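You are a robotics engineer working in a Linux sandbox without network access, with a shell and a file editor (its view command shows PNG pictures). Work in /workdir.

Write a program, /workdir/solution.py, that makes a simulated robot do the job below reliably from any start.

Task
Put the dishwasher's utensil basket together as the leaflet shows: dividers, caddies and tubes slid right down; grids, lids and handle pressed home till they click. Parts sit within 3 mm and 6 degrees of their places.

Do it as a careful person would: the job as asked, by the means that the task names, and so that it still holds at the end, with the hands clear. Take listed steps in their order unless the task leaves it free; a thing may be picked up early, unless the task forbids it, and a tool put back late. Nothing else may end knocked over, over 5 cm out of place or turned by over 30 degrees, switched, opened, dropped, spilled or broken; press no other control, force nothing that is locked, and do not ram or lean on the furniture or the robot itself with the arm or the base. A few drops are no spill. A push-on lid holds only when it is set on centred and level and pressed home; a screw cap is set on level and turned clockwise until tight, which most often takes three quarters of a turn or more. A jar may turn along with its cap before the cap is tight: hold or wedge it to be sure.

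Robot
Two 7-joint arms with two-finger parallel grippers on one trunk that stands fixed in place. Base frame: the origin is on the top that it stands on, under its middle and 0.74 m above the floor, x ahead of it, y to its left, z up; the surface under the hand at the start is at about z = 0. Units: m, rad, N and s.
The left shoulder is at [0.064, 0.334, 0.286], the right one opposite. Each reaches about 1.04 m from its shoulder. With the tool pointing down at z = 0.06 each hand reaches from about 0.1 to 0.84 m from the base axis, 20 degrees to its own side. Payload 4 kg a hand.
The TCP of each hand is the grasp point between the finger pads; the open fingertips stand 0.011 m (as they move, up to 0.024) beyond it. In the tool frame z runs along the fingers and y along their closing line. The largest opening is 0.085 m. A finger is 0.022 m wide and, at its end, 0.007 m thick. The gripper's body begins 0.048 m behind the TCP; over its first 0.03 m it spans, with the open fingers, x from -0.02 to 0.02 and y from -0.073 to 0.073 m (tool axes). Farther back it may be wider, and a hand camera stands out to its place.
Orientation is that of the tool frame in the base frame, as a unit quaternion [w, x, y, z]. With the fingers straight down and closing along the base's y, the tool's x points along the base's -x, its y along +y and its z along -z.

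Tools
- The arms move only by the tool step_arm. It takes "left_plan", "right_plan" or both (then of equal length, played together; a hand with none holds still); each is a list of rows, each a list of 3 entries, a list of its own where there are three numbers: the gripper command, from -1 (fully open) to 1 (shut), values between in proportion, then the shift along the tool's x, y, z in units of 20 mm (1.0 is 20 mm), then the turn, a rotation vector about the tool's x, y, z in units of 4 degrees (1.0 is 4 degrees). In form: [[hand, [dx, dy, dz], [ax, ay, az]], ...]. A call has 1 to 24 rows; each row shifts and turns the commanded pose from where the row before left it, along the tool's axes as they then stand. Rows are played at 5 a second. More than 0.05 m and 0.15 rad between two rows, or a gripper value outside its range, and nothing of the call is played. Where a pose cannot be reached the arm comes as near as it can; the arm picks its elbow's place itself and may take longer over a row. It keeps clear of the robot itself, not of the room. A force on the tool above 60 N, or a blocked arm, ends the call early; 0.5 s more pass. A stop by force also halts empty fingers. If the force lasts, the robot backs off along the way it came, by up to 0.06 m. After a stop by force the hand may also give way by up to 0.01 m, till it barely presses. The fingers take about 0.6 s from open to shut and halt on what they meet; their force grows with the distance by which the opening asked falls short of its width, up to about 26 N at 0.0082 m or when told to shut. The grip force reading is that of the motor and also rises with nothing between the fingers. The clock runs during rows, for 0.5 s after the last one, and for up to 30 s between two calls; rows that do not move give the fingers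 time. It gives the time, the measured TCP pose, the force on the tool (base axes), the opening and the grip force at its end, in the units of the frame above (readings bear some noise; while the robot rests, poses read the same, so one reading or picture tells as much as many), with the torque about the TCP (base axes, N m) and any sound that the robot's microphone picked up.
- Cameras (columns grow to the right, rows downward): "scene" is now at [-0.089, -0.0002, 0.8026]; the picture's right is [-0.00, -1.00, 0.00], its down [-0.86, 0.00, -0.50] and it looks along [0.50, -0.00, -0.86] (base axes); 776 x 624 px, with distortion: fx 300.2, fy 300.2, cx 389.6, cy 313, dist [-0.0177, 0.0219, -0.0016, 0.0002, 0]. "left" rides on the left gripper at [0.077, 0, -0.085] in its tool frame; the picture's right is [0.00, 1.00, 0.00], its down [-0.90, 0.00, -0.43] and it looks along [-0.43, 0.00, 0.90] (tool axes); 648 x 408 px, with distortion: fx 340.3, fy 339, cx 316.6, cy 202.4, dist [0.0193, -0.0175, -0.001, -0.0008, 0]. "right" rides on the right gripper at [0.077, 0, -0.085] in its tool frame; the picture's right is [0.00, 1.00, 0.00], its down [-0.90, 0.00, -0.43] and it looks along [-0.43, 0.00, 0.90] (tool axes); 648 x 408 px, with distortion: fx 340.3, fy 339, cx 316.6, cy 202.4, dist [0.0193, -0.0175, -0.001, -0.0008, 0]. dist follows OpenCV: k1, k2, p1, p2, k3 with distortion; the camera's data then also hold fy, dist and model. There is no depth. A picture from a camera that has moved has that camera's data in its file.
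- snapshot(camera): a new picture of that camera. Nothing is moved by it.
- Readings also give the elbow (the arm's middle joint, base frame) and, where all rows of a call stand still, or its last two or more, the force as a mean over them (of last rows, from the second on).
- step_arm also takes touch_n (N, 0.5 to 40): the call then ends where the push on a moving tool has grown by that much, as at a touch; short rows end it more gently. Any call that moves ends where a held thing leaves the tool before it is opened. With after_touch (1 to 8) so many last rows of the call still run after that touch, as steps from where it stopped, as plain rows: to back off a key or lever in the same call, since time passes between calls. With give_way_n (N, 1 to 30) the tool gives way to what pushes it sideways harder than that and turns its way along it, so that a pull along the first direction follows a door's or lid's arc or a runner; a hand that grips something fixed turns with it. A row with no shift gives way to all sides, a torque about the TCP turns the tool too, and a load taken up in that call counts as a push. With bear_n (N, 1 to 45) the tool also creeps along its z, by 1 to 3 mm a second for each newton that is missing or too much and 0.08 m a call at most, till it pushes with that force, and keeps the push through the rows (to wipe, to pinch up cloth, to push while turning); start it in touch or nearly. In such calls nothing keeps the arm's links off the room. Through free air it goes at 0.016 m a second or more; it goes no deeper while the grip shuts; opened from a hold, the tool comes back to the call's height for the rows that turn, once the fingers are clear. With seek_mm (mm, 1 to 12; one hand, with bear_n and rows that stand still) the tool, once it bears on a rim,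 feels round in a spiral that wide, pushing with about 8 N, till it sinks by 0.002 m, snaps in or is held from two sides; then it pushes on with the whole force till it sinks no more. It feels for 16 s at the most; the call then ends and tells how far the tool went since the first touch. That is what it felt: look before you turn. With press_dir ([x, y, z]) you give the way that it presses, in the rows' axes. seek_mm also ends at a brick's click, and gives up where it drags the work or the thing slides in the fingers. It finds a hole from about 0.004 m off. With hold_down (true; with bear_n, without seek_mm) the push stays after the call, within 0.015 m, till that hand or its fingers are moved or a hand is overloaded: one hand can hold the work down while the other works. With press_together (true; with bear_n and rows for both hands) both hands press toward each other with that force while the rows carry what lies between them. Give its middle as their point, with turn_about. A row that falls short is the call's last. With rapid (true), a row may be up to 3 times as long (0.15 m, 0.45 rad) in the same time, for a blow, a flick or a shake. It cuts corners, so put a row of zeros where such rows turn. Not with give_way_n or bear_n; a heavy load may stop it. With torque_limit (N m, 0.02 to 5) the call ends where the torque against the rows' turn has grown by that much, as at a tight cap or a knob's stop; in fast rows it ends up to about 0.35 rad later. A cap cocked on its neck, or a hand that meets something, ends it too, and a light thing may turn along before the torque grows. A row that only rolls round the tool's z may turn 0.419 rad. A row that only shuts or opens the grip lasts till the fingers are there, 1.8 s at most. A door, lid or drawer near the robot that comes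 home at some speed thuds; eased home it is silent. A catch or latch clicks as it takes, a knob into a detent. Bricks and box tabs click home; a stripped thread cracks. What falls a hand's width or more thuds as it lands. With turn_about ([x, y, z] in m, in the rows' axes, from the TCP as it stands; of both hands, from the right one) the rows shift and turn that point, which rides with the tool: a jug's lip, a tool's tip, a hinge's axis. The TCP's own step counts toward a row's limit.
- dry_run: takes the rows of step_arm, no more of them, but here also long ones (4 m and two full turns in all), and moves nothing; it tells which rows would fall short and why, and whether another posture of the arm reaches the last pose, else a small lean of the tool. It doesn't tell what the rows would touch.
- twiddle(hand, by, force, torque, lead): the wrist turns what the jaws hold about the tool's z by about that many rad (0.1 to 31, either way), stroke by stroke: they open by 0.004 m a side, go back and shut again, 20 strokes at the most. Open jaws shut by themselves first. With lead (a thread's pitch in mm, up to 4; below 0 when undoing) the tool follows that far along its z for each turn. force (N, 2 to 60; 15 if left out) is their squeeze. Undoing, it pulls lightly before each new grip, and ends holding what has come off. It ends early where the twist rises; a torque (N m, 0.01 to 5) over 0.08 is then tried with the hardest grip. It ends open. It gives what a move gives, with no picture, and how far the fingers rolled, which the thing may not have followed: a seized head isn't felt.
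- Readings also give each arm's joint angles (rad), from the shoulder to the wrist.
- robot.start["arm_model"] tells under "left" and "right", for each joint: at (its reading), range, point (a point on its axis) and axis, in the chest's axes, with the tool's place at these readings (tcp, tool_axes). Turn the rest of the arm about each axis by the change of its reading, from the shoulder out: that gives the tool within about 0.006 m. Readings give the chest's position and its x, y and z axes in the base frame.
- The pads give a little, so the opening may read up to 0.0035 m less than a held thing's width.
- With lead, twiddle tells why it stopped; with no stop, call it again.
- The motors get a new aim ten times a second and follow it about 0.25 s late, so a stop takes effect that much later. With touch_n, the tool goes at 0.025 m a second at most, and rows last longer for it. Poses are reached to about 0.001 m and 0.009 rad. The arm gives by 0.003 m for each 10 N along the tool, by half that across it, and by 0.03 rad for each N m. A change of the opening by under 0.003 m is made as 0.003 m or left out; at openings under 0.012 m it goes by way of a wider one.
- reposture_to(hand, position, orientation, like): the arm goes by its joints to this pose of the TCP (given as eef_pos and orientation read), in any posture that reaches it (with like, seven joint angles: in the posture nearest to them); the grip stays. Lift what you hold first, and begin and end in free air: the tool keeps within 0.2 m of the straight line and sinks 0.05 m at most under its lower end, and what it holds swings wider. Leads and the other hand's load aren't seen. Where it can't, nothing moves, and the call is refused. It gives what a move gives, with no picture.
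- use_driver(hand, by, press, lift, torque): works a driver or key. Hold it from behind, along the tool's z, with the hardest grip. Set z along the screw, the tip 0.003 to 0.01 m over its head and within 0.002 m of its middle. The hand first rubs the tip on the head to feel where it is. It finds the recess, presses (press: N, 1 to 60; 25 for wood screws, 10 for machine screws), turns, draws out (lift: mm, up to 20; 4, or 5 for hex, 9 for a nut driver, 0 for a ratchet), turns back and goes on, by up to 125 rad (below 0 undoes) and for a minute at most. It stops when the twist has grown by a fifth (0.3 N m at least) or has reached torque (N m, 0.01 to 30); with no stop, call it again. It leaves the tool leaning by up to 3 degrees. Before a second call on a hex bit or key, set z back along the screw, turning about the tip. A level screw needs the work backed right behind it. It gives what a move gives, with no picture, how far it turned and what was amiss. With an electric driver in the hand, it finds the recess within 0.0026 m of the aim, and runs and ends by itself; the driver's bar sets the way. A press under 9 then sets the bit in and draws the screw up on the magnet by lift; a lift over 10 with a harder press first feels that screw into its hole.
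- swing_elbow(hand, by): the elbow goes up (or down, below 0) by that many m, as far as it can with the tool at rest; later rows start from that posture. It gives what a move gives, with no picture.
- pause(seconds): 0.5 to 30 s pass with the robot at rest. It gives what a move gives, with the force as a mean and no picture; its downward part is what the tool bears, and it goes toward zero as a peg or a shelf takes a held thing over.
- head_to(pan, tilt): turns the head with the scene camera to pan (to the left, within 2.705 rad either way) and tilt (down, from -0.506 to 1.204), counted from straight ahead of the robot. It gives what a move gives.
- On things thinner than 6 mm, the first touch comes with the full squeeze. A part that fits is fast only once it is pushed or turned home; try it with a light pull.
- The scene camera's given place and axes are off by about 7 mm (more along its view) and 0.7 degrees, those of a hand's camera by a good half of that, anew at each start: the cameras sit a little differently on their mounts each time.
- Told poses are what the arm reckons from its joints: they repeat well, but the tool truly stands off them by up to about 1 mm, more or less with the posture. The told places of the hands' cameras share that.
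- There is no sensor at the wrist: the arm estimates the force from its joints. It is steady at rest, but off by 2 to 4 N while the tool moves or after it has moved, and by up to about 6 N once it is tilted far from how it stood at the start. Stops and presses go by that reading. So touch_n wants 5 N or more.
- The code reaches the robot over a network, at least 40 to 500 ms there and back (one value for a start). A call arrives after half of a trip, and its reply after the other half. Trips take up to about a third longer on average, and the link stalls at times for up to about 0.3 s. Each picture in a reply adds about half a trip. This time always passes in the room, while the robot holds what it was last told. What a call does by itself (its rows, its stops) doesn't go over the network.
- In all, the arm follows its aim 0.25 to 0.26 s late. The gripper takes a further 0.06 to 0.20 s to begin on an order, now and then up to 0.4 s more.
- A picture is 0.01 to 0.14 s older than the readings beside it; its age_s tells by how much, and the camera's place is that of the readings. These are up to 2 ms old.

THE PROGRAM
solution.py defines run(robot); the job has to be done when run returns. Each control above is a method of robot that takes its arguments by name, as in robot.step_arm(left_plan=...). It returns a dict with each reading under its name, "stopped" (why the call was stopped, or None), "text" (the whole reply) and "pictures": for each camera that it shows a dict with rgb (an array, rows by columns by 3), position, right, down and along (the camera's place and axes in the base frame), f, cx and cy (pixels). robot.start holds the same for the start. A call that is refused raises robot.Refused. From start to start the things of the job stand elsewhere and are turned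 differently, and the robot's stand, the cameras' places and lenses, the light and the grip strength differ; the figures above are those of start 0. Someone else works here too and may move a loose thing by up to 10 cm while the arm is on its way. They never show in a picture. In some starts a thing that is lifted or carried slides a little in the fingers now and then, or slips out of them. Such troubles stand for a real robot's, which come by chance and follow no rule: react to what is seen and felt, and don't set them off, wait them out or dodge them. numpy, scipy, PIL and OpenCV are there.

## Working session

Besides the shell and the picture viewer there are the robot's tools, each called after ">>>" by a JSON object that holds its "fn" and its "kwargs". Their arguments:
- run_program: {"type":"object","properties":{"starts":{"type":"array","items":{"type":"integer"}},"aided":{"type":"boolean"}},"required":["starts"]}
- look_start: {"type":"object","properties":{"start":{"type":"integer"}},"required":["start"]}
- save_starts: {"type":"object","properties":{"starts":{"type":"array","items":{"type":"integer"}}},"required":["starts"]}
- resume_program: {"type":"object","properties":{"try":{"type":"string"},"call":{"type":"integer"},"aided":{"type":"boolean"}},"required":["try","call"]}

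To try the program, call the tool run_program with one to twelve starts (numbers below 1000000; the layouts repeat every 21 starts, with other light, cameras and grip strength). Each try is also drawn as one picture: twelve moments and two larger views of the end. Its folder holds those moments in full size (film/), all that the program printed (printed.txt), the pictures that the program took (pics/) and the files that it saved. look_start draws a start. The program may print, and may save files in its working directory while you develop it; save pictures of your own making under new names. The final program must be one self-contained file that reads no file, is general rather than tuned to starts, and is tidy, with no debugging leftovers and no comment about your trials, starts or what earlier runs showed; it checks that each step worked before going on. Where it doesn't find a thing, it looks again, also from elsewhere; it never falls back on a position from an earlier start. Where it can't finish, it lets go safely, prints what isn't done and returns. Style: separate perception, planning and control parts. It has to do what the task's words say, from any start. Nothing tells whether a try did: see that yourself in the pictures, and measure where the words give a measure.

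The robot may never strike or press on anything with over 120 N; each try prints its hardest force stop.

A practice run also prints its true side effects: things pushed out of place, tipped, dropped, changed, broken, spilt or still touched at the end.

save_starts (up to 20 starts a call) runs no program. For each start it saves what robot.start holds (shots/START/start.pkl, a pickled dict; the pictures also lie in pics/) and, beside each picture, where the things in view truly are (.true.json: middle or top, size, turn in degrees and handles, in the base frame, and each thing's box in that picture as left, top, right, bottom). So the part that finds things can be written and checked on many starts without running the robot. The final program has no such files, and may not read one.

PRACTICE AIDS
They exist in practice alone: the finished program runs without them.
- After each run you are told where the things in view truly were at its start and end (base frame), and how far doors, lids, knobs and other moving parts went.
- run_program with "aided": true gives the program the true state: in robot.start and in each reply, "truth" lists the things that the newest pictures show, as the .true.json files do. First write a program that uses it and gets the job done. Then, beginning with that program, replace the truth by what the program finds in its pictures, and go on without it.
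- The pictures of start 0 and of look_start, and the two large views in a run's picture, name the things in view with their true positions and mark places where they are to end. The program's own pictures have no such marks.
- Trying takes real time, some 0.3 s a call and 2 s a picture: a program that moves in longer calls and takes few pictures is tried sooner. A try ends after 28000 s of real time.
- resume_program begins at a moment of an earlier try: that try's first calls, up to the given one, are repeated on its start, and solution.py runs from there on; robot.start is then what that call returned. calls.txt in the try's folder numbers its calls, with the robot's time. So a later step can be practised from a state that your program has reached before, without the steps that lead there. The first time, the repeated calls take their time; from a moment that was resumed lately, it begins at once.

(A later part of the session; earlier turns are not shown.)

>>> {"fn": "run_program", "kwargs": {"starts": [53,54,56,57,59,125], "aided": false}}

```text
start 53: the program ran to its end; ended at 1245 s after 611 calls; force stops 0; side effects: none; picture: runs/057_start53/film.png
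truly, at the start (base frame, m): utensil basket middle [0.42, 0.09, 0.05], turned -103.0 degrees; basket divider middle [0.404, 0.475, 0.052], turned -91.0 degrees; side caddy middle [0.241, 0.457, 0.039], turned -87.0 degrees; chopstick tube middle [0.456, -0.19, 0.044], turned -180.0 degrees; basket divider middle [0.402, 0.4, 0.052], turned -91.0 degrees; side caddy middle [0.252, 0.348, 0.039], turned -1.0 degrees; chopstick tube middle [0.456, -0.27, 0.044], turned -180.0 degrees; caddy lid middle [0.36, -0.23, 0.017], turned -90.0 degrees; fork grid middle [0.27, -0.138, 0.017], turned 160.0 degrees; spoon grid middle [0.245, -0.23, 0.017], turned -90.0 degrees; caddy lid middle [0.36, -0.308, 0.017], turned -90.0 degrees; fork grid middle [0.245, -0.308, 0.017], turned -90.0 degrees; spoon grid middle [0.37, -0.152, 0.017], turned -90.0 degrees; basket handle middle [0.4, 0.323, 0.082], turned -91.0 degrees; utensil basket leaflet middle [0.631, 0.064, 0.133], turned -87.0 degrees; grid tray middle [0.34, -0.23, 0.006], turned -90.0 degrees
truly, at the end (base frame, m): utensil basket middle [0.424, 0.091, 0.05], turned -104.0 degrees; basket divider middle [0.441, 0.141, 0.052], turned 76.0 degrees; side caddy middle [0.397, -0.037, 0.035], turned -104.0 degrees; chopstick tube middle [0.356, 0.055, 0.04], turned 166.0 degrees; basket divider middle [0.416, 0.04, 0.052], turned 76.0 degrees; side caddy middle [0.459, 0.218, 0.035], turned 76.0 degrees; chopstick tube middle [0.381, 0.156, 0.04], turned 166.0 degrees; caddy lid middle [0.397, -0.04, 0.075], turned 76.0 degrees; fork grid middle [0.41, 0.015, 0.105], turned 76.0 degrees; spoon grid middle [0.434, 0.116, 0.105], turned 76.0 degrees; caddy lid middle [0.46, 0.221, 0.075], turned 76.0 degrees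; fork grid middle [0.446, 0.166, 0.105], turned -104.0 degrees; spoon grid middle [0.422, 0.065, 0.105], turned -104.0 degrees; basket handle middle [0.428, 0.091, 0.082], turned -104.0 degrees; checked napkin middle [0.13, -0.569, 0.017], its own corners [[0.077, -0.566, 0.025], [0.139, -0.657, 0.003], [0.106, -0.611, 0.032], [0.07, -0.458, 0.003]], 19% lying open; divider tray middle [0.342, 0.401, 0.012], turned -91.0 degrees
The basket is put together.

start 54: the program ran to its end; ended at 1157 s after 637 calls; force stops 0; side effects: none; picture: runs/057_start54/film.png
truly, at the start (base frame, m): utensil basket middle [0.425, 0.169, 0.05], turned 108.0 degrees; basket divider middle [0.409, 0.514, 0.052], turned -89.0 degrees; side caddy middle [0.26, 0.492, 0.039], turned 1.0 degrees; chopstick tube middle [0.456, -0.14, 0.044], turned -180.0 degrees; basket divider middle [0.41, 0.439, 0.052], turned -89.0 degrees; side caddy middle [0.287, 0.389, 0.039], turned -77.0 degrees; chopstick tube middle [0.456, -0.22, 0.044], turned -180.0 degrees; caddy lid middle [0.36, -0.18, 0.017], turned -90.0 degrees; fork grid middle [0.245, -0.102, 0.017], turned -90.0 degrees; spoon grid middle [0.245, -0.18, 0.017], turned -90.0 degrees; caddy lid middle [0.36, -0.258, 0.017], turned -90.0 degrees; fork grid middle [0.245, -0.258, 0.017], turned -90.0 degrees; spoon grid middle [0.37, -0.102, 0.017], turned -90.0 degrees; basket handle middle [0.411, 0.363, 0.082], turned -89.0 degrees; utensil basket leaflet middle [0.631, 0.149, 0.133], turned -90.0 degrees; grid tray middle [0.34, -0.18, 0.006], turned -90.0 degrees
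truly, at the end (base frame, m): utensil basket middle [0.421, 0.148, 0.05], turned 107.0 degrees; basket divider middle [0.433, 0.097, 0.052], turned -73.0 degrees; side caddy middle [0.379, 0.272, 0.035], turned 108.0 degrees; chopstick tube middle [0.461, 0.214, 0.04], turned 17.0 degrees; basket divider middle [0.402, 0.197, 0.052], turned -73.0 degrees; side caddy middle [0.456, 0.022, 0.035], turned -73.0 degrees; chopstick tube middle [0.492, 0.115, 0.04], turned 17.0 degrees; caddy lid middle [0.377, 0.275, 0.075], turned 108.0 degrees; fork grid middle [0.441, 0.072, 0.105], turned -73.0 degrees; spoon grid middle [0.41, 0.172, 0.105], turned 107.0 degrees; caddy lid middle [0.458, 0.019, 0.075], turned 107.0 degrees; fork grid middle [0.394, 0.221, 0.105], turned 108.0 degrees; spoon grid middle [0.425, 0.122, 0.105], turned -73.0 degrees; basket handle middle [0.417, 0.147, 0.082], turned 107.0 degrees; checked napkin middle [0.13, -0.519, 0.017], its own corners [[0.077, -0.516, 0.025], [0.139, -0.607, 0.003], [0.106, -0.561, 0.032], [0.07, -0.408, 0.003]], 19% lying open; divider tray middle [0.35, 0.439, 0.012], turned -89.0 degrees
The basket is put together.

start 56: the program ran to its end; ended at 1201 s after 646 calls; force stops 0; side effects: none; picture: runs/057_start56/film.png
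truly, at the start (base frame, m): utensil basket middle [0.437, 0.142, 0.05], turned -78.0 degrees; basket divider middle [0.403, 0.521, 0.052], turned -90.0 degrees; side caddy middle [0.291, 0.52, 0.039], turned 8.0 degrees; chopstick tube middle [0.456, -0.14, 0.044], turned -180.0 degrees; basket divider middle [0.403, 0.446, 0.052], turned -90.0 degrees; side caddy middle [0.284, 0.407, 0.039], turned 159.0 degrees; chopstick tube middle [0.456, -0.22, 0.044], turned -180.0 degrees; caddy lid middle [0.36, -0.18, 0.017], turned -90.0 degrees; fork grid middle [0.245, -0.102, 0.017], turned -90.0 degrees; spoon grid middle [0.245, -0.18, 0.017], turned -90.0 degrees; caddy lid middle [0.36, -0.258, 0.017], turned -90.0 degrees; fork grid middle [0.245, -0.258, 0.017], turned -90.0 degrees; spoon grid middle [0.37, -0.102, 0.017], turned -90.0 degrees; basket handle middle [0.403, 0.37, 0.082], turned -90.0 degrees; grid tray middle [0.34, -0.18, 0.006], turned -90.0 degrees; utensil basket leaflet middle [0.63, 0.105, 0.133], turned -89.0 degrees
truly, at the end (base frame, m): utensil basket middle [0.437, 0.142, 0.05], turned -78.0 degrees; basket divider middle [0.429, 0.194, 0.052], turned -78.0 degrees; side caddy middle [0.468, 0.015, 0.035], turned -78.0 degrees; chopstick tube middle [0.392, 0.079, 0.04], turned -168.0 degrees; basket divider middle [0.452, 0.092, 0.052], turned 102.0 degrees; side caddy middle [0.412, 0.27, 0.035], turned 101.0 degrees; chopstick tube middle [0.37, 0.181, 0.04], turned -168.0 degrees; caddy lid middle [0.469, 0.011, 0.075], turned 102.0 degrees; fork grid middle [0.457, 0.066, 0.105], turned 102.0 degrees; spoon grid middle [0.435, 0.168, 0.105], turned 102.0 degrees; caddy lid middle [0.412, 0.274, 0.075], turned -79.0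 degrees; fork grid middle [0.423, 0.219, 0.105], turned -78.0 degrees; spoon grid middle [0.446, 0.117, 0.105], turned -78.0 degrees; basket handle middle [0.44, 0.142, 0.082], turned -78.0 degrees; checked napkin middle [0.13, -0.519, 0.017], its own corners [[0.077, -0.516, 0.025], [0.139, -0.607, 0.003], [0.106, -0.561, 0.032], [0.07, -0.408, 0.003]], 19% lying open; divider tray middle [0.343, 0.446, 0.012], turned -90.0 degrees
The basket is put together.

start 57: the program ran to its end; ended at 1242 s after 480 calls; force stops 0; side effects: none; picture: runs/057_start57/film.png
truly, at the start (base frame, m): utensil basket middle [0.445, 0.146, 0.05], turned -89.0 degrees; basket divider middle [0.427, 0.522, 0.052], turned -91.0 degrees; side caddy middle [0.293, 0.522, 0.039], turned 145.0 degrees; chopstick tube middle [0.443, -0.19, 0.044], turned 173.0 degrees; basket divider middle [0.426, 0.447, 0.052], turned -91.0 degrees; side caddy middle [0.24, 0.393, 0.039], turned 17.0 degrees; chopstick tube middle [0.433, -0.269, 0.044], turned 173.0 degrees; caddy lid middle [0.343, -0.217, 0.017], turned -97.0 degrees; fork grid middle [0.146, -0.11, 0.015], turned -83.0 degrees; spoon grid middle [0.266, -0.201, 0.017], turned -1.0 degrees; caddy lid middle [0.333, -0.295, 0.017], turned -97.0 degrees; fork grid middle [0.219, -0.28, 0.017], turned -97.0 degrees; spoon grid middle [0.363, -0.141, 0.017], turned -97.0 degrees; basket handle middle [0.424, 0.37, 0.082], turned -91.0 degrees; utensil basket leaflet middle [0.64, 0.135, 0.133], turned -90.0 degrees; grid tray middle [0.323, -0.215, 0.006], turned -97.0 degrees
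truly, at the end (base frame, m): utensil basket middle [0.568, -0.682, 0.05], turned -58.0 degrees; basket divider middle [0.266, 0.015, 0.002], turned -82.0 degrees; side caddy middle [0.293, 0.522, 0.039], turned 145.0 degrees; chopstick tube middle [0.443, -0.19, 0.044], turned 173.0 degrees; basket divider middle [0.431, -0.007, 0.002], turned -95.0 degrees; side caddy middle [0.24, 0.393, 0.039], turned 17.0 degrees; chopstick tube middle [0.433, -0.269, 0.044], turned 173.0 degrees; caddy lid middle [0.343, -0.217, 0.017], turned -97.0 degrees; fork grid middle [0.146, -0.11, 0.015], turned -83.0 degrees; spoon grid middle [0.266, -0.201, 0.017], turned -1.0 degrees; caddy lid middle [0.333, -0.295, 0.017], turned -97.0 degrees; fork grid middle [0.219, -0.28, 0.017], turned -97.0 degrees; spoon grid middle [0.363, -0.141, 0.017], turned -97.0 degrees; basket handle middle [0.424, 0.37, 0.082], turned -91.0 degrees; checked napkin middle [0.13, -0.519, 0.017], its own corners [[0.077, -0.516, 0.025], [0.139, -0.607, 0.003], [0.106, -0.561, 0.032], [0.07, -0.408, 0.003]], 19% lying open; divider tray middle [0.366, 0.448, 0.012], turned -91.0 degrees
Stopped: a divider could not be put in
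Not done: divider, divider, spoon grid, spoon grid, fork grid, fork grid, caddy, caddy, caddy lid, caddy lid, tube, tube, handle

start 59: the program ran to its end; ended at 1141 s after 655 calls; force stops 0; side effects: none; picture: runs/057_start59/film.png
truly, at the start (base frame, m): utensil basket middle [0.433, 0.177, 0.05], turned -75.0 degrees; basket divider middle [0.404, 0.518, 0.052], turned -91.0 degrees; side caddy middle [0.29, 0.512, 0.039], turned 118.0 degrees; chopstick tube middle [0.457, -0.158, 0.044], turned 179.0 degrees; basket divider middle [0.404, 0.443, 0.052], turned -91.0 degrees; side caddy middle [0.222, 0.371, 0.039], turned 83.0 degrees; chopstick tube middle [0.456, -0.238, 0.044], turned 179.0 degrees; caddy lid middle [0.361, -0.197, 0.017], turned -91.0 degrees; fork grid middle [0.247, -0.117, 0.017], turned -91.0 degrees; spoon grid middle [0.246, -0.194, 0.017], turned -91.0 degrees; caddy lid middle [0.36, -0.275, 0.017], turned -91.0 degrees; fork grid middle [0.245, -0.272, 0.017], turned -91.0 degrees; spoon grid middle [0.372, -0.119, 0.017], turned -91.0 degrees; basket handle middle [0.403, 0.367, 0.082], turned -91.0 degrees; utensil basket leaflet middle [0.631, 0.136, 0.133], turned -89.0 degrees; grid tray middle [0.341, -0.196, 0.006], turned -91.0 degrees
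truly, at the end (base frame, m): utensil basket middle [0.433, 0.153, 0.05], turned -74.0 degrees; basket divider middle [0.422, 0.204, 0.052], turned -74.0 degrees; side caddy middle [0.473, 0.028, 0.035], turned -74.0 degrees; chopstick tube middle [0.392, 0.087, 0.04], turned -164.0 degrees; basket divider middle [0.452, 0.104, 0.052], turned -74.0 degrees; side caddy middle [0.4, 0.279, 0.035], turned 106.0 degrees; chopstick tube middle [0.363, 0.186, 0.04], turned -164.0 degrees; caddy lid middle [0.399, 0.283, 0.075], turned -74.0 degrees; fork grid middle [0.459, 0.079, 0.105], turned -74.0 degrees; spoon grid middle [0.43, 0.179, 0.105], turned 106.0 degrees; caddy lid middle [0.474, 0.024, 0.075], turned 106.0 degrees; fork grid middle [0.415, 0.229, 0.105], turned -74.0 degrees; spoon grid middle [0.444, 0.129, 0.105], turned -74.0 degrees; basket handle middle [0.437, 0.154, 0.082], turned -74.0 degrees; checked napkin middle [0.13, -0.519, 0.017], its own corners [[0.077, -0.516, 0.025], [0.139, -0.607, 0.003], [0.106, -0.561, 0.032], [0.07, -0.408, 0.003]], 19% lying open; divider tray middle [0.344, 0.443, 0.012], turned -91.0 degrees
The basket is put together.

start 125: the program ran to its end; ended at 1306 s after 656 calls; force stops 0; side effects: none; picture: runs/057_start125/film.png
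truly, at the start (base frame, m): utensil basket middle [0.438, 0.116, 0.05], turned -102.0 degrees; basket divider middle [0.409, 0.523, 0.052], turned -90.0 degrees; side caddy middle [0.26, 0.501, 0.039], turned 0.0 degrees; chopstick tube middle [0.456, -0.14, 0.044], turned -180.0 degrees; basket divider middle [0.409, 0.448, 0.052], turned -90.0 degrees; side caddy middle [0.239, 0.42, 0.039], turned 171.0 degrees; chopstick tube middle [0.456, -0.22, 0.044], turned -180.0 degrees; caddy lid middle [0.36, -0.18, 0.017], turned -90.0 degrees; fork grid middle [0.204, -0.085, 0.017], turned 31.0 degrees; spoon grid middle [0.18, -0.186, 0.017], turned 103.0 degrees; caddy lid middle [0.36, -0.258, 0.017], turned -90.0 degrees; fork grid middle [0.245, -0.258, 0.017], turned -90.0 degrees; spoon grid middle [0.37, -0.102, 0.017], turned -90.0 degrees; basket handle middle [0.41, 0.371, 0.082], turned -90.0 degrees; utensil basket leaflet middle [0.64, 0.135, 0.133], turned -90.0 degrees; grid tray middle [0.34, -0.18, 0.006], turned -90.0 degrees
truly, at the end (base frame, m): utensil basket middle [0.442, 0.115, 0.05], turned -102.0 degrees; basket divider middle [0.456, 0.166, 0.052], turned 78.0 degrees; side caddy middle [0.418, -0.013, 0.035], turned -102.0 degrees; chopstick tube middle [0.374, 0.077, 0.04], turned 168.0 degrees; basket divider middle [0.435, 0.064, 0.052], turned -102.0 degrees; side caddy middle [0.472, 0.243, 0.035], turned 78.0 degrees; chopstick tube middle [0.396, 0.179, 0.04], turned 168.0 degrees; caddy lid middle [0.418, -0.017, 0.075], turned 78.0 degrees; fork grid middle [0.429, 0.038, 0.105], turned -102.0 degrees; spoon grid middle [0.451, 0.14, 0.105], turned 78.0 degrees; caddy lid middle [0.473, 0.246, 0.075], turned 78.0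 degrees; fork grid middle [0.461, 0.191, 0.105], turned 78.0 degrees; spoon grid middle [0.44, 0.089, 0.105], turned 78.0 degrees; basket handle middle [0.445, 0.115, 0.082], turned -102.0 degrees; checked napkin middle [0.13, -0.519, 0.017], its own corners [[0.077, -0.516, 0.025], [0.139, -0.607, 0.003], [0.106, -0.561, 0.032], [0.07, -0.408, 0.003]], 19% lying open; divider tray middle [0.349, 0.447, 0.012], turned -90.0 degrees
The basket is put together.
```

```bash
cd /workdir; python3 - <<'EOF'
import glob,os
d='/workdir/runs/057_start57'
L=[l.split() for l in open(d+'/calls.txt') if l.split()[3]!='pause']
print(''.join({'step_arm':'.','reposture_to':'-','snapshot':'P'}[l[3]] for l in L))
EOF
cat > dev/sheet.py <<'EOF'
import sys,glob,os,cv2,numpy as np
d,lo,hi=sys.argv[1],int(sys.argv[2]),int(sys.argv[3]); w=int(sys.argv[4]) if len(sys.argv)>4 else 216; out=sys.argv[5] if len(sys.argv)>5 else '/tmp/o.png'
S=[l.split() for l in open(f'/workdir/runs/{d}/calls.txt') if l.split()[3]=='snapshot']
fs=sorted((f for f in glob.glob(f'/workdir/runs/{d}/pics/*.png') if not os.path.basename(f).startswith('000')),key=lambda f:int(os.path.basename(f).split('_')[0]))
h=w*408//648; ims=[]
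for k,(f,l) in list(enumerate(zip(fs,S)))[lo:hi]:
    im=cv2.resize(cv2.imread(f)[::-1,::-1],(w,h),interpolation=cv2.INTER_AREA); b=os.path.basename(f)
    for c,t in (((0,0,0),3),((255,255,255),1)): cv2.putText(im,f'#{k} {b[:5]} c{l[0]} {l[1]}s',(2,12),0,0.4,c,t)
    ims.append(im)
c=1728//w
while len(ims)%c: ims.append(ims[0]*0)
cv2.imwrite(out,np.vstack([np.hstack(ims[i:i+c]) for i in range(0,len(ims),c)]))
EOF
python3 dev/sheet.py 057_start57 16 64 288 /tmp/a.png
```

```text
PP--P-P-P-P--P-P-P-P-P-P-P-P---P-P-P-P.--.P.....--.-P-P-P-P-.-.P.....-.-----------.---P-P-P-P---.P.....--P-P-P-P-P-P-P-P-.-.P.....-.-----------.---P-P-P-P---.P.....--P-P-P-P-.-.P.....-.-----------.---P-P-P-P----.-.P.....--.P.-.P......-.---P-P-P-P---.-.P.......--.P---P-P-.P.....---.P.....-----P-P-P-P-.P.-P-.---P-P-P-P----.P........----P-P-P-P---.-.P.......-.P---P-P-.P.....------.P......--
```

View /workdir/runs/057_start57/film.png

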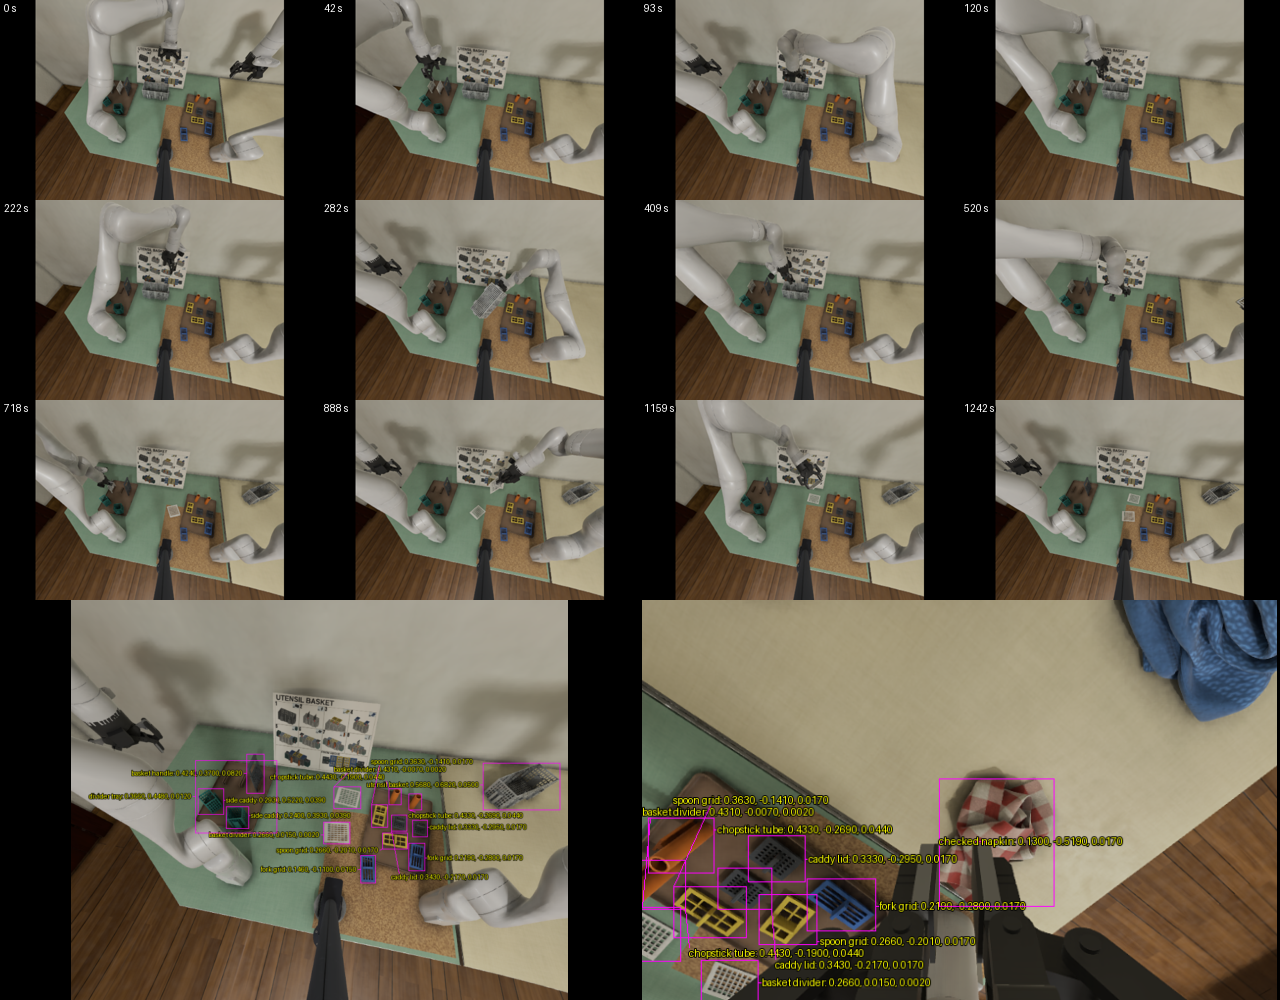

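View /tmp/a.png

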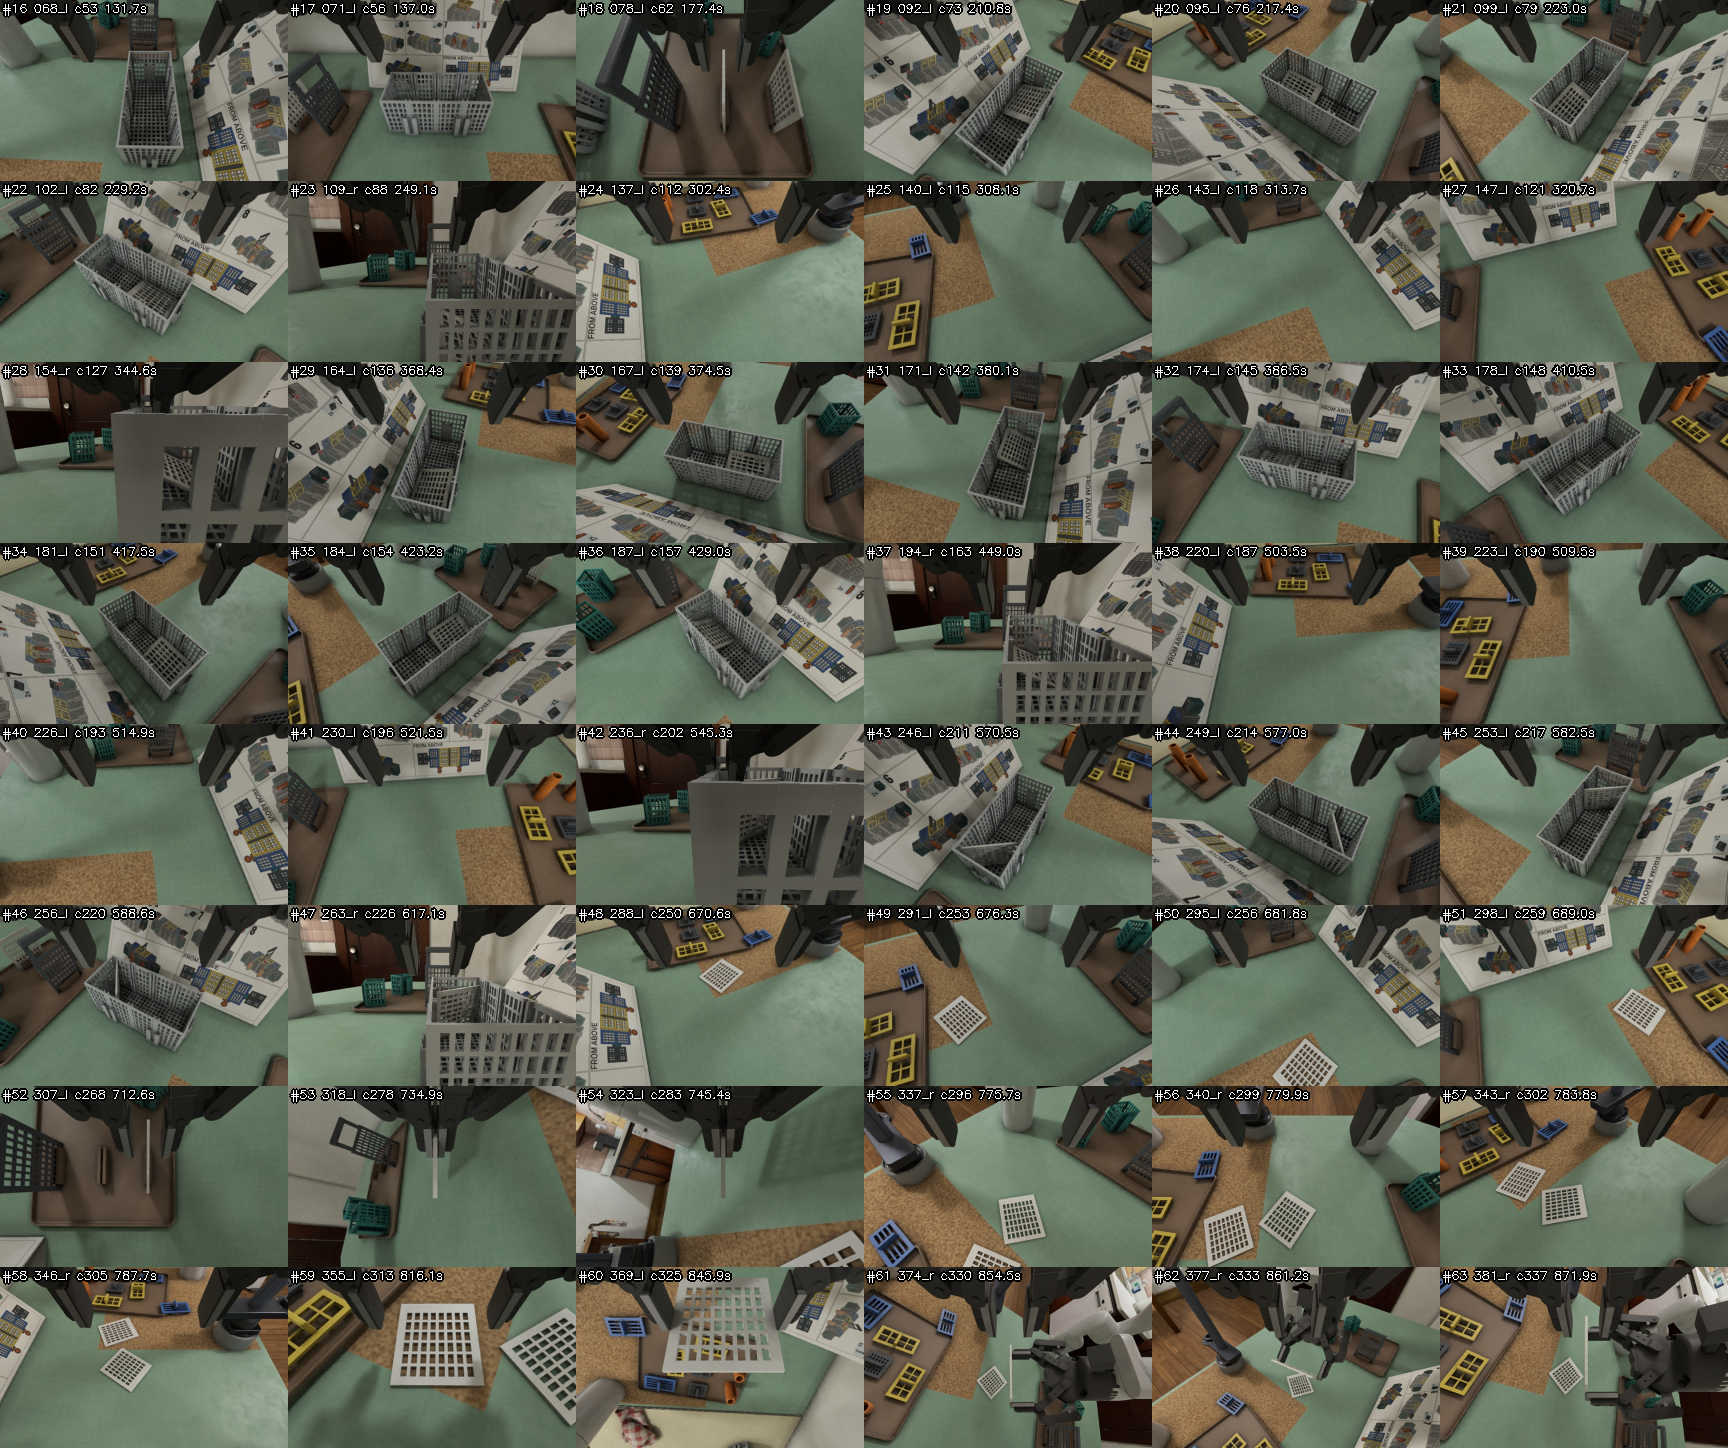

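```bash
cd /workdir/dev; cat src/j_scout.py | grep -v "#LOG"; grep -n "class Trouble" -A22 src/*.py | cut -d- -f3- | cut -c1-140
```

```text
from i_arm import *  #DEV


# ======================================================================
# Control: finding out where things are
# ======================================================================

WORK_AREA = np.array([[0.0, -0.62], [0.6, 0.8]])
SURVEY = {"left": ((0.62, -90), (0.40, -90), (0.18, -90), (0.36, 90)),
          "right": ((-0.46, 90), (-0.24, 90), (-0.02, 90), (-0.15, -90))}
PARTS = (CADDY, TUBE, SPOON_GRID, FORK_GRID, LID, DIVIDER, HANDLE)


class Scout:
    def __init__(self, world, space, pilot):
        self.world, self.space, self.pilot = world, space, pilot
        self.azimuth = 0.0

    def sweep(self, x):
        """Pictures of the whole table, by hand."""
        views = {}
        for arm in self.space.arms:
            self.pilot.make_way_for(arm)
            arm.set_fingers(WIDEST)
            poses = [shift(x, y, 0.32) @ turn(z=yaw * DEG) @ DOWN for y, yaw in SURVEY[arm.name]]
            views[arm] = [self.pilot.picture_from(arm, pose) for pose in poses
                          if self.space.reachable(arm, pose, self.space.obstacles(arm))]
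        return views

    def first_look(self):
        for x in (0.34, 0.42, 0.28):
            views = self.sweep(x)
            found = find(sum(views.values(), []), BASKET, [], WORK_AREA, 1, spread=STANDING, view_spread=UNCALIBRATED)
            if found:
                break
        else:
            raise Trouble("the basket is nowhere to be seen")
        self.world.basket, self.world.things = found[0], found
        close = [view for arm in self.space.arms[::-1] for view in self.calibrate_camera(arm, views[arm])]
        turn_basket_right(close, self.world.basket)
        self.take_stock(sum(views.values(), close), WORK_AREA)
        if any(map(self.world.missing, (*PARTS, TRAY, LEAFLET))):
            with suppress(Trouble):
                self.take_stock(sum(self.sweep(0.42).values(), []), WORK_AREA)
        self.space.unknown = []

    def calibrate_camera(self, arm, earlier):
        """Finds the error of the camera's mount from views of the basket, and gives those views."""
        self.pilot.make_way_for(arm)
        basket = self.world.basket
        front = heading(basket.pose) + np.pi / 2 * np.sign(np.sin(heading(basket.pose)))
        for farther in (0, 0.03, 0.06):
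            poses = [self.space.viewpoint(arm, basket.middle, front + turned * DEG, elevation * DEG, distance + farther)
                     for turned, elevation, distance in ((0, 48, 0.33), (90, 58, 0.3), (180, 82, 0.27), (270, 58, 0.3))]
            views = self.pictures_from(arm, [pose for pose in poses if pose is not None])
            mount = calibrate(views, basket) if len(views) > 2 else None
            if mount is not None:
                arm.mount = mount
                for view in earlier:
                    view.pose = view.told @ mount
                return views
        raise Trouble(f"the {arm.name} camera doesn't make out the basket")

    def views_of(self, point, distance=0.33):
        """Pictures of a place from four sides, which are not the same as last time."""
        self.azimuth += 35 * DEG
        sides = [(self.azimuth + turned * DEG, elevation * DEG) for elevation in (62, 78)
                 for turned in (0, 180, 90, 270, 45, 225, 135, 315)]
        plans = {}
        for arm in [arm for arm in self.space.arms if not arm.load]:
            obstacles = self.space.obstacles(arm, parked=True)
            poses = (look_pose(arm, point, *side, distance) for side in sides)
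            plans[arm] = list(islice((pose for pose in poses if self.space.reachable(arm, pose, obstacles)), 4))
        arm = max(plans, key=lambda arm: len(plans[arm]) - abs(np.linalg.norm(point - arm.kinematics.shoulder) - 0.5))
        if not plans[arm]:
            raise Trouble("no camera gets near enough to the place")
        self.pilot.make_way_for(arm)
        arm.set_fingers(WIDEST)
        return self.pictures_from(arm, plans[arm])

    def pictures_from(self, arm, poses):
        by_wrist_roll = sorted(poses, key=lambda pose: arm.kinematics.solve(pose)[6])
        return [self.pilot.picture_from(arm, pose) for pose in by_wrist_roll]

    def take_stock(self, views, area):
        """Adds the things that stand in the area and are not known yet."""
        things = self.world.things
        if self.world.missing(LEAFLET):
            things += find(views, LEAFLET, things, area + ((0.3, 0), (0.2, 0)), 1, LEAFLET_LEAN, range(-40, 41, 5))
        for shape in (*PARTS[:4], TRAY, *PARTS[4:]):
            trays = self.world.loose(TRAY) if HANDLING.get(shape, COVER).plate else []
            for where in [*(area_around(tray.middle, 0.16) for tray in trays), area]:
                if self.world.missing(shape):
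                    things += find(views, shape, things, where, self.world.missing(shape))

    def recheck(self, views):
        """Follows the known things that these views show; forgets those that are gone or have to be found anew."""
        world = self.world
        held = [arm.load for arm in self.space.arms]
        if world.basket not in held and agreement(views, world.basket, world.things)[1] > 300:
            self.follow_basket(views)
        for body in [body for shape in (*PARTS, TRAY) for body in world.loose(shape) if body not in held]:
            seeing = best_views(views, body, world.things, 3)
            if seeing and share_in_sight(seeing, body, world.things) > 0.6:
                seen, merit = follow(seeing, body, world.things, STILL if is_upright(body) else LYING)
                if merit > (LIKELY if is_upright(body) else SURE):
                    body.pose = seen.pose
                elif body.shape is not TRAY:
                    world.things.remove(body)

    def follow_basket(self, views):
        world, basket = self.world, self.world.basket
        world.put(basket, levelled(basket.pose))
        others = [body for body in world.things if body not in world.assembly]
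        body, merit = follow(views, basket, others, STANDING)
        if merit < SURE:
            poses = [basket.pose @ turn(z=yaw * DEG) for yaw in range(-45, 46, 5)]
            farther, farther_merit = locate(views, basket.shape, poses, 0.11, others, spread=STANDING)
            if farther_merit > merit + CLEARLY:
                body, merit = farther, farther_merit
        if merit > LIKELY:
            world.put(basket, body.pose)

    def add_missing(self, views, area):
        """Looks for the parts that are not accounted for, however they may lie."""
        world = self.world
        if world.missing(DIVIDER):
            world.things += find_by_holes(views, world.things, area, world.missing(DIVIDER))
        for seat in world.next_seats():
            if world.missing(seat.shape):
                world.things += find_seated(views, seat.shape, world.host(seat).pose @ seat.pose, world.things)
        for shape in PARTS:
            if world.missing(shape):
                self.add_tumbled(views, shape, area)

    def add_tumbled(self, views, shape, area):
        """Adds the fallen parts of this shape that the views show; a faint one gets a closer look first."""
        world = self.world
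        for body, merit in find_tumbled(views, shape, world.things, area, world.missing(shape) + 3):
            if merit < LIKELY + 0.1:
                with suppress(Trouble):
                    closer, spot = self.views_of(body.middle, 0.24), area_around(body.middle, 0.07)
                    results = find_tumbled(closer, shape, world.things, spot, 2)
                    body, merit = next((result for result in results if result[1] > LIKELY), (None, 0.0))
            if merit > LIKELY:
                world.things.append(body)
            if not world.missing(shape):
                break

    def look_around(self, place):
        """Brings what is known about a place up to date."""
        place = np.clip(place[:2], *WORK_AREA)
        views = self.views_of(np.array([*place, 0.03]))
        self.recheck(views)
        self.add_missing(views, np.clip(area_around(place, 0.2), *(WORK_AREA + ((-0.05,), (0.05,)))))

    def search_table(self, x):
        views = sum(self.sweep(x).values(), [])
        self.recheck(views)
        self.add_missing(views, WORK_AREA)
        self.take_stock(views, WORK_AREA)
src/i_arm.py:11:class Trouble(Exception):
    """A step didn't work at this place; the job looks there and tries anew."""

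    def __init__(self, text, place=None):
        super().__init__(text)
        self.place = place


class Arm:
    def __init__(self, robot, readings, name):
        self.robot, self.readings, self.name = robot, readings, name
        chest = frame(readings["chest position"], np.transpose(readings["chest axes"]))
        self.kinematics = Kinematics(readings["arm_model"][name], chest)
        self.load, self.grip = None, None       # the body in the fingers, and how it is held
        self.command, self.clicked = -1.0, False
        self.mount, self.camera, self.casts = np.eye(4), np.eye(4), []
        told = self.picture().told
        self.aim, self.camera = self.pose, inverse(self.pose) @ told

    def read(self, key):
        return np.array(self.readings[f"{self.name}_{key}"])

    @property
```

```bash
cd /workdir/dev; sed -n 36,135p src/f_world.py; grep -n "^class Pilot" -A75 src/i_arm.py | grep -v "#LOG" | cut -d- -f2- ; grep -n "def pour" -A22 src/k_fitter.py | cut -d- -f2-; grep -n "def pouring_poses" -A14 src/*.py | cut -d- -f3-; grep -n "def basket_spots" -A26 src/h_ways.py | cut -d- -f2-; sed -n 246,266p ../runs/057_start57/calls.txt | tr '\n' ';'
```

```text
POURED_PARTS = (DIVIDER, SPOON_GRID)                # these may fall deeper into it than the fingers reach


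@dataclass(eq=False)
class Seat:
    """A part's place in the basket or, if `on` is given, on the part in that seat."""
    shape: Shape
    pose: np.ndarray
    on: object = None
    part: Body = None
    clicked: bool = False


def leaflet_seats():
    """All seats, in the order of the leaflet's steps."""
    def pair(shape, x, y, z, mirrored=False, yaw=0.0):
        return [Seat(shape, shift(side * x * MM, y * MM, z * MM) @ turn(z=yaw + np.pi * (mirrored and side < 0)))
                for side in (1, -1)]

    caddies = pair(CADDY, 134.7, 0, 0, mirrored=True)
    return [*pair(DIVIDER, 52, 0, 4), *pair(SPOON_GRID, 26, 0, 92), *pair(FORK_GRID, 78, 0, 92), *caddies,
            *(Seat(LID, shift(z=62 * MM), caddy) for caddy in caddies),
            *pair(TUBE, 52, -65.3, 0, yaw=-np.pi / 2), Seat(HANDLE, shift(z=4 * MM))]


class World:
    """What is known to stand on the table."""

    def __init__(self):
        self.seats = leaflet_seats()
        self.basket, self.things = None, []

    @property
    def assembly(self):
        return [self.basket, *(seat.part for seat in self.seats if seat.part in self.things)]

    def next_seats(self):
        """The empty seats of the first step that isn't done."""
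        empty = [seat for seat in self.seats if not seat.part]
        return [seat for seat in empty if seat.shape is empty[0].shape]

    def loose(self, shape):
        return [body for body in self.things if body.shape is shape and body not in self.assembly]

    def missing(self, shape):
        wanted = {LEAFLET: 1, TRAY: 2}.get(shape) or sum(seat.shape is shape and not seat.part for seat in self.seats)
        return max(0, wanted - len(self.loose(shape)))

    def is_astray(self, part):
        """Whether a loose part lies in the basket or on it."""
        over = BASKET.bounds + [0 * UP, 50 * MM * UP]
        return box_distance(apply(inverse(self.basket.pose), part.middle[None]), over[None])[0] < 0

    def host(self, seat):
        return seat.on.part if seat.on else self.basket

    def offset(self, seat, part):
        """How far the part's middle stands from its place in the seat, as a twist in the seat's frame."""
        middle = frame(part.shape.middle)
        relative = inverse(self.host(seat).pose @ seat.pose) @ part.pose
        return min((twist_between(middle, relative @ way @ middle) for way in HANDLING[part.shape].turns),
                   key=lambda twist: np.linalg.norm(twist[3:]))

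    def is_home(self, seat, part):
        offset = self.offset(seat, part)
        return np.linalg.norm(offset[:2]) < 3 * MM and np.linalg.norm(offset[3:]) < 6 * DEG and offset[2] < 2.5 * MM

    def lodges_in(self, seat, part):
        """Whether the part seems to have entered the seat, however far."""
        offset = self.offset(seat, part)
        askew = np.arccos(np.clip(part.pose[2, 2], -1, 1)) if part.shape is TUBE else np.linalg.norm(offset[3:])
        entered = offset[2] < max(HANDLING[part.shape].mouth - 15 * MM, 12 * MM)
        return np.linalg.norm(offset[:2]) < 5 * MM and askew < 8 * DEG and entered

    def fill(self, seat, part):
        """Notes the part as seated; one that has no play becomes a piece of its host."""
        seat.part, host = part, self.host(seat)
        if not HANDLING[seat.shape].railed:
            host.shape = host.shape.joined(seat.shape, seat.pose)
            self.things.remove(part)

    def vacate(self, seat):
        """Notes the part in one of the basket's seats as loose again, and gives it."""
        pieces, self.basket.shape = self.basket.shape.pieces, BASKET
        for shape, pose in pieces:
            if pose is not seat.pose:
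                self.basket.shape = self.basket.shape.joined(shape, pose)
        part, seat.part = seat.part, None
        part.pose = self.basket.pose @ seat.pose
        self.things.append(part)
        return part

    def put(self, body, pose):
        """Gives a body a new pose; what hangs on the basket goes along with that."""
        motion = pose @ inverse(body.pose)
        for each in self.assembly if body is self.basket else [body]:
            each.pose = motion @ each.pose


# ======================================================================
143:class Pilot:
    def __init__(self, space):
        self.space = space

    def travel(self, arm, goal):
        """Takes the hand up, across and down to the goal."""
        distance, angle = gap_between(arm.aim, goal)
        if not (distance < 0.05 and angle < 0.25 and self.space.goes_straight(arm, goal)):
            self.swing_to(arm, self.space.raised(arm, goal))
            self.ensure_room(arm, goal)
        for _ in range(2):
            if np.allclose(arm.aim, goal) or not arm.feel(goal, touch=10.0):
                break
        distance, angle = gap_between(arm.pose, goal)
        if distance > 5 * MM or angle > 3 * DEG:
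            arm.rise(20 * MM)
            raise Trouble(f"the {arm.name} hand was held up on its way", goal[:3, 3])

    def swing_to(self, arm, goal):
        lifted = self.space.raised(arm, arm.aim, arm.joints)
        if lifted is not arm.aim:
            arm.move(lifted)
        for pieces in (1, 2, 5):
            route = self.space.route(arm, goal)
            if route is None:
                break
            legs = zip([arm.joints, *route], route)
            route = [joints for ends in legs for joints in np.linspace(*ends, pieces + 1)[1:]]
            poses = [*(arm.kinematics.forward(joints)[0] for joints in route[:-1]), goal]
            if not any(map(arm.swing, route, poses)):
                return
        raise Trouble(f"the {arm.name} arm finds no way to its goal")

    def ensure_room(self, arm, goal, without=()):
        """Turns down a goal that has shifted since it was planned, if the arm would now meet something there."""
        obstacles = [TABLE, MAST, *self.space.thing_solids(without)]
        joints = arm.kinematics.solve(goal, arm.joints)
        if joints is not None and not self.space.stands_clear(arm, joints, obstacles, arm.opening, -6 * MM):
            raise Trouble(f"the {arm.name} arm has no room at its goal")

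    def park(self, arm):
        if gap_between(arm.aim, park_pose(arm))[0] > 0.01:
            self.travel(arm, park_pose(arm))

    def make_way_for(self, arm):
        """Parks the other arm; if this one hems that in, this one first."""
        other = self.space.other(arm)
        try:
            self.park(other)
        except Slipped:
            raise
        except Trouble:
            self.park(arm)
            self.park(other)

    def picture(self, arm):
        """A picture from where the hand is, with the robot's own parts marked as hiding."""
        view, other = arm.picture(), self.space.other(arm)
        view.blinds = [(view.tool, finger_boxes(arm.opening)), (other.pose, hand_boxes(other.opening))]
        view.blinds += [(solid.pose, solid.boxes) for solid in (MAST, *map(base_solid, self.space.arms))]
        view.blinds += [link for each in self.space.arms for link in each.kinematics.links(each.joints)]
        if not arm.load:
            arm.casts.append(colour_cast(view, view.blinds[0]))
        view.cast = np.median(arm.casts, axis=0)
        return view

    def picture_from(self, arm, pose):
        self.travel(arm, pose)
        return self.picture(arm)
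187:    def pour(self, arm, tools):
        """Takes the held basket through these poses of the tool, and back at the height of the last one."""
        self.pilot.travel(arm, tools[0])
        for tool in tools[1:]:
            self.swing_with(arm, tool)
            arm.picture()  #LOG
        for tool in tools[-4::-2]:
            self.swing_with(arm, shift(z=max(0.0, (tools[-1] - tool)[2, 3])) @ tool)

    @staticmethod
    def swing_with(arm, goal):
        joints = arm.kinematics.solve(goal, arm.joints)
        if joints is None or arm.swing(joints, goal):
            arm.feel(goal, touch=20.0)


# ======================================================================
# Control: putting a part into its seat
# ======================================================================

# Shifts of the aim, in the part's x and y, for one try after another.
TRIES = np.array([(0, 0), (0, 0), (1, 0), (-1, 0), (0, 1), (0, -1), (2, 0), (-2, 0)]) * MM

src/h_ways.py:280:def pouring_poses(spot, end):
    """Poses that tip the basket over its end (1 or -1) towards the spot's x, and then draw it off."""
    lip, poses = np.array([end * BASKET.bounds[1, 0], 0, BASKET.bounds[1, 2]]), []
    for angle in np.radians(np.linspace(POURING_LEAN, POURING_ANGLE, 8)):
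        tipped = turn(y=angle) @ turn(z=np.pi * (end < 0)) @ frame(-lip)
        height = np.interp(angle, (POURING_LEAN * DEG, np.pi / 2), (80 * MM, 0))
        poses.append(spot @ shift(z=height - Solid(tipped, BASKET.bounds).low[2]) @ tipped)
    return [*poses, poses[-1] @ shift(z=-90 * MM)]
224:    def basket_spots(self, near, in_the_way):
        """Poses of the basket, the nearest first, clear of these solids and with room for what will hang on it."""
        world = self.world
        early = {*INNER_PARTS, *(seat.shape for seat in world.next_seats())}
        others = self.space.thing_solids([*world.assembly, *(part for shape in early for part in world.loose(shape))])
        taken = [(inverse(world.basket.pose) @ body.pose, body.shape.bounds) for body in world.assembly]
        needed = []
        for seat in world.seats:
            if HANDLING[seat.shape].railed and not seat.part:
                grip = seating_grips(seat.shape)[0]
                needed += [(seat.pose, seat.shape.bounds), (seat.pose @ grip.pose, hand_boxes(grip.opening))]
        moves = [(x, y, yaw * DEG) for x, y in lattice_of(5 * MM, 0.12, 0.09) for yaw in (0, 8, -8, 16, -16)]
        moves.sort(key=lambda move: np.hypot(*move[:2]) + 0.12 * abs(move[2]))
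        for extra, (x, y, yaw) in [(1.5 * MM, moves[0]), *product((7 * MM, 2 * MM), moves)]:
            pose = shift(x, y) @ near @ turn(z=yaw) if x or y or yaw else near
            if all(clear((Solid(pose @ place, boxes) for place, boxes in room), obstacles, extra)
                   for room, obstacles in ((taken, in_the_way), (needed, others))):
                yield pose

    def basket_slide(self, in_the_way):
        """A pick with which to slide the basket to where it has room, and that pose; None if it may stay."""
        basket, assembly = self.world.basket, self.world.assembly
        if next(self.basket_spots(basket.pose, in_the_way), basket.pose) is basket.pose:
            return None
        goal = next(self.basket_spots(basket.pose, in_the_way + self.space.thing_solids(assembly)), None)
        grips = [grip for grip in pinches(basket, leans=[0])
                 if abs(grip.pose[1, 1]) > 0.9 and not self.failures_at(basket.pose @ grip.pose, 25 * MM, np.pi)]
246 661.2 s reposture_to;247 664.4 s reposture_to;248 669.4 s reposture_to;249 670.5 s pause;250 670.6 s snapshot;251 675.1 s reposture_to;252 676.2 s pause;253 676.3 s snapshot;254 680.6 s reposture_to;255 681.7 s pause;256 681.8 s snapshot;257 687.8 s reposture_to;258 688.9 s pause;259 689.0 s snapshot;260 699.9 s reposture_to;261 701.5 s reposture_to;262 703.0 s reposture_to;263 704.6 s reposture_to;264 706.4 s step_arm;265 710.4 s reposture_to;266 711.5 s step_arm;
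```

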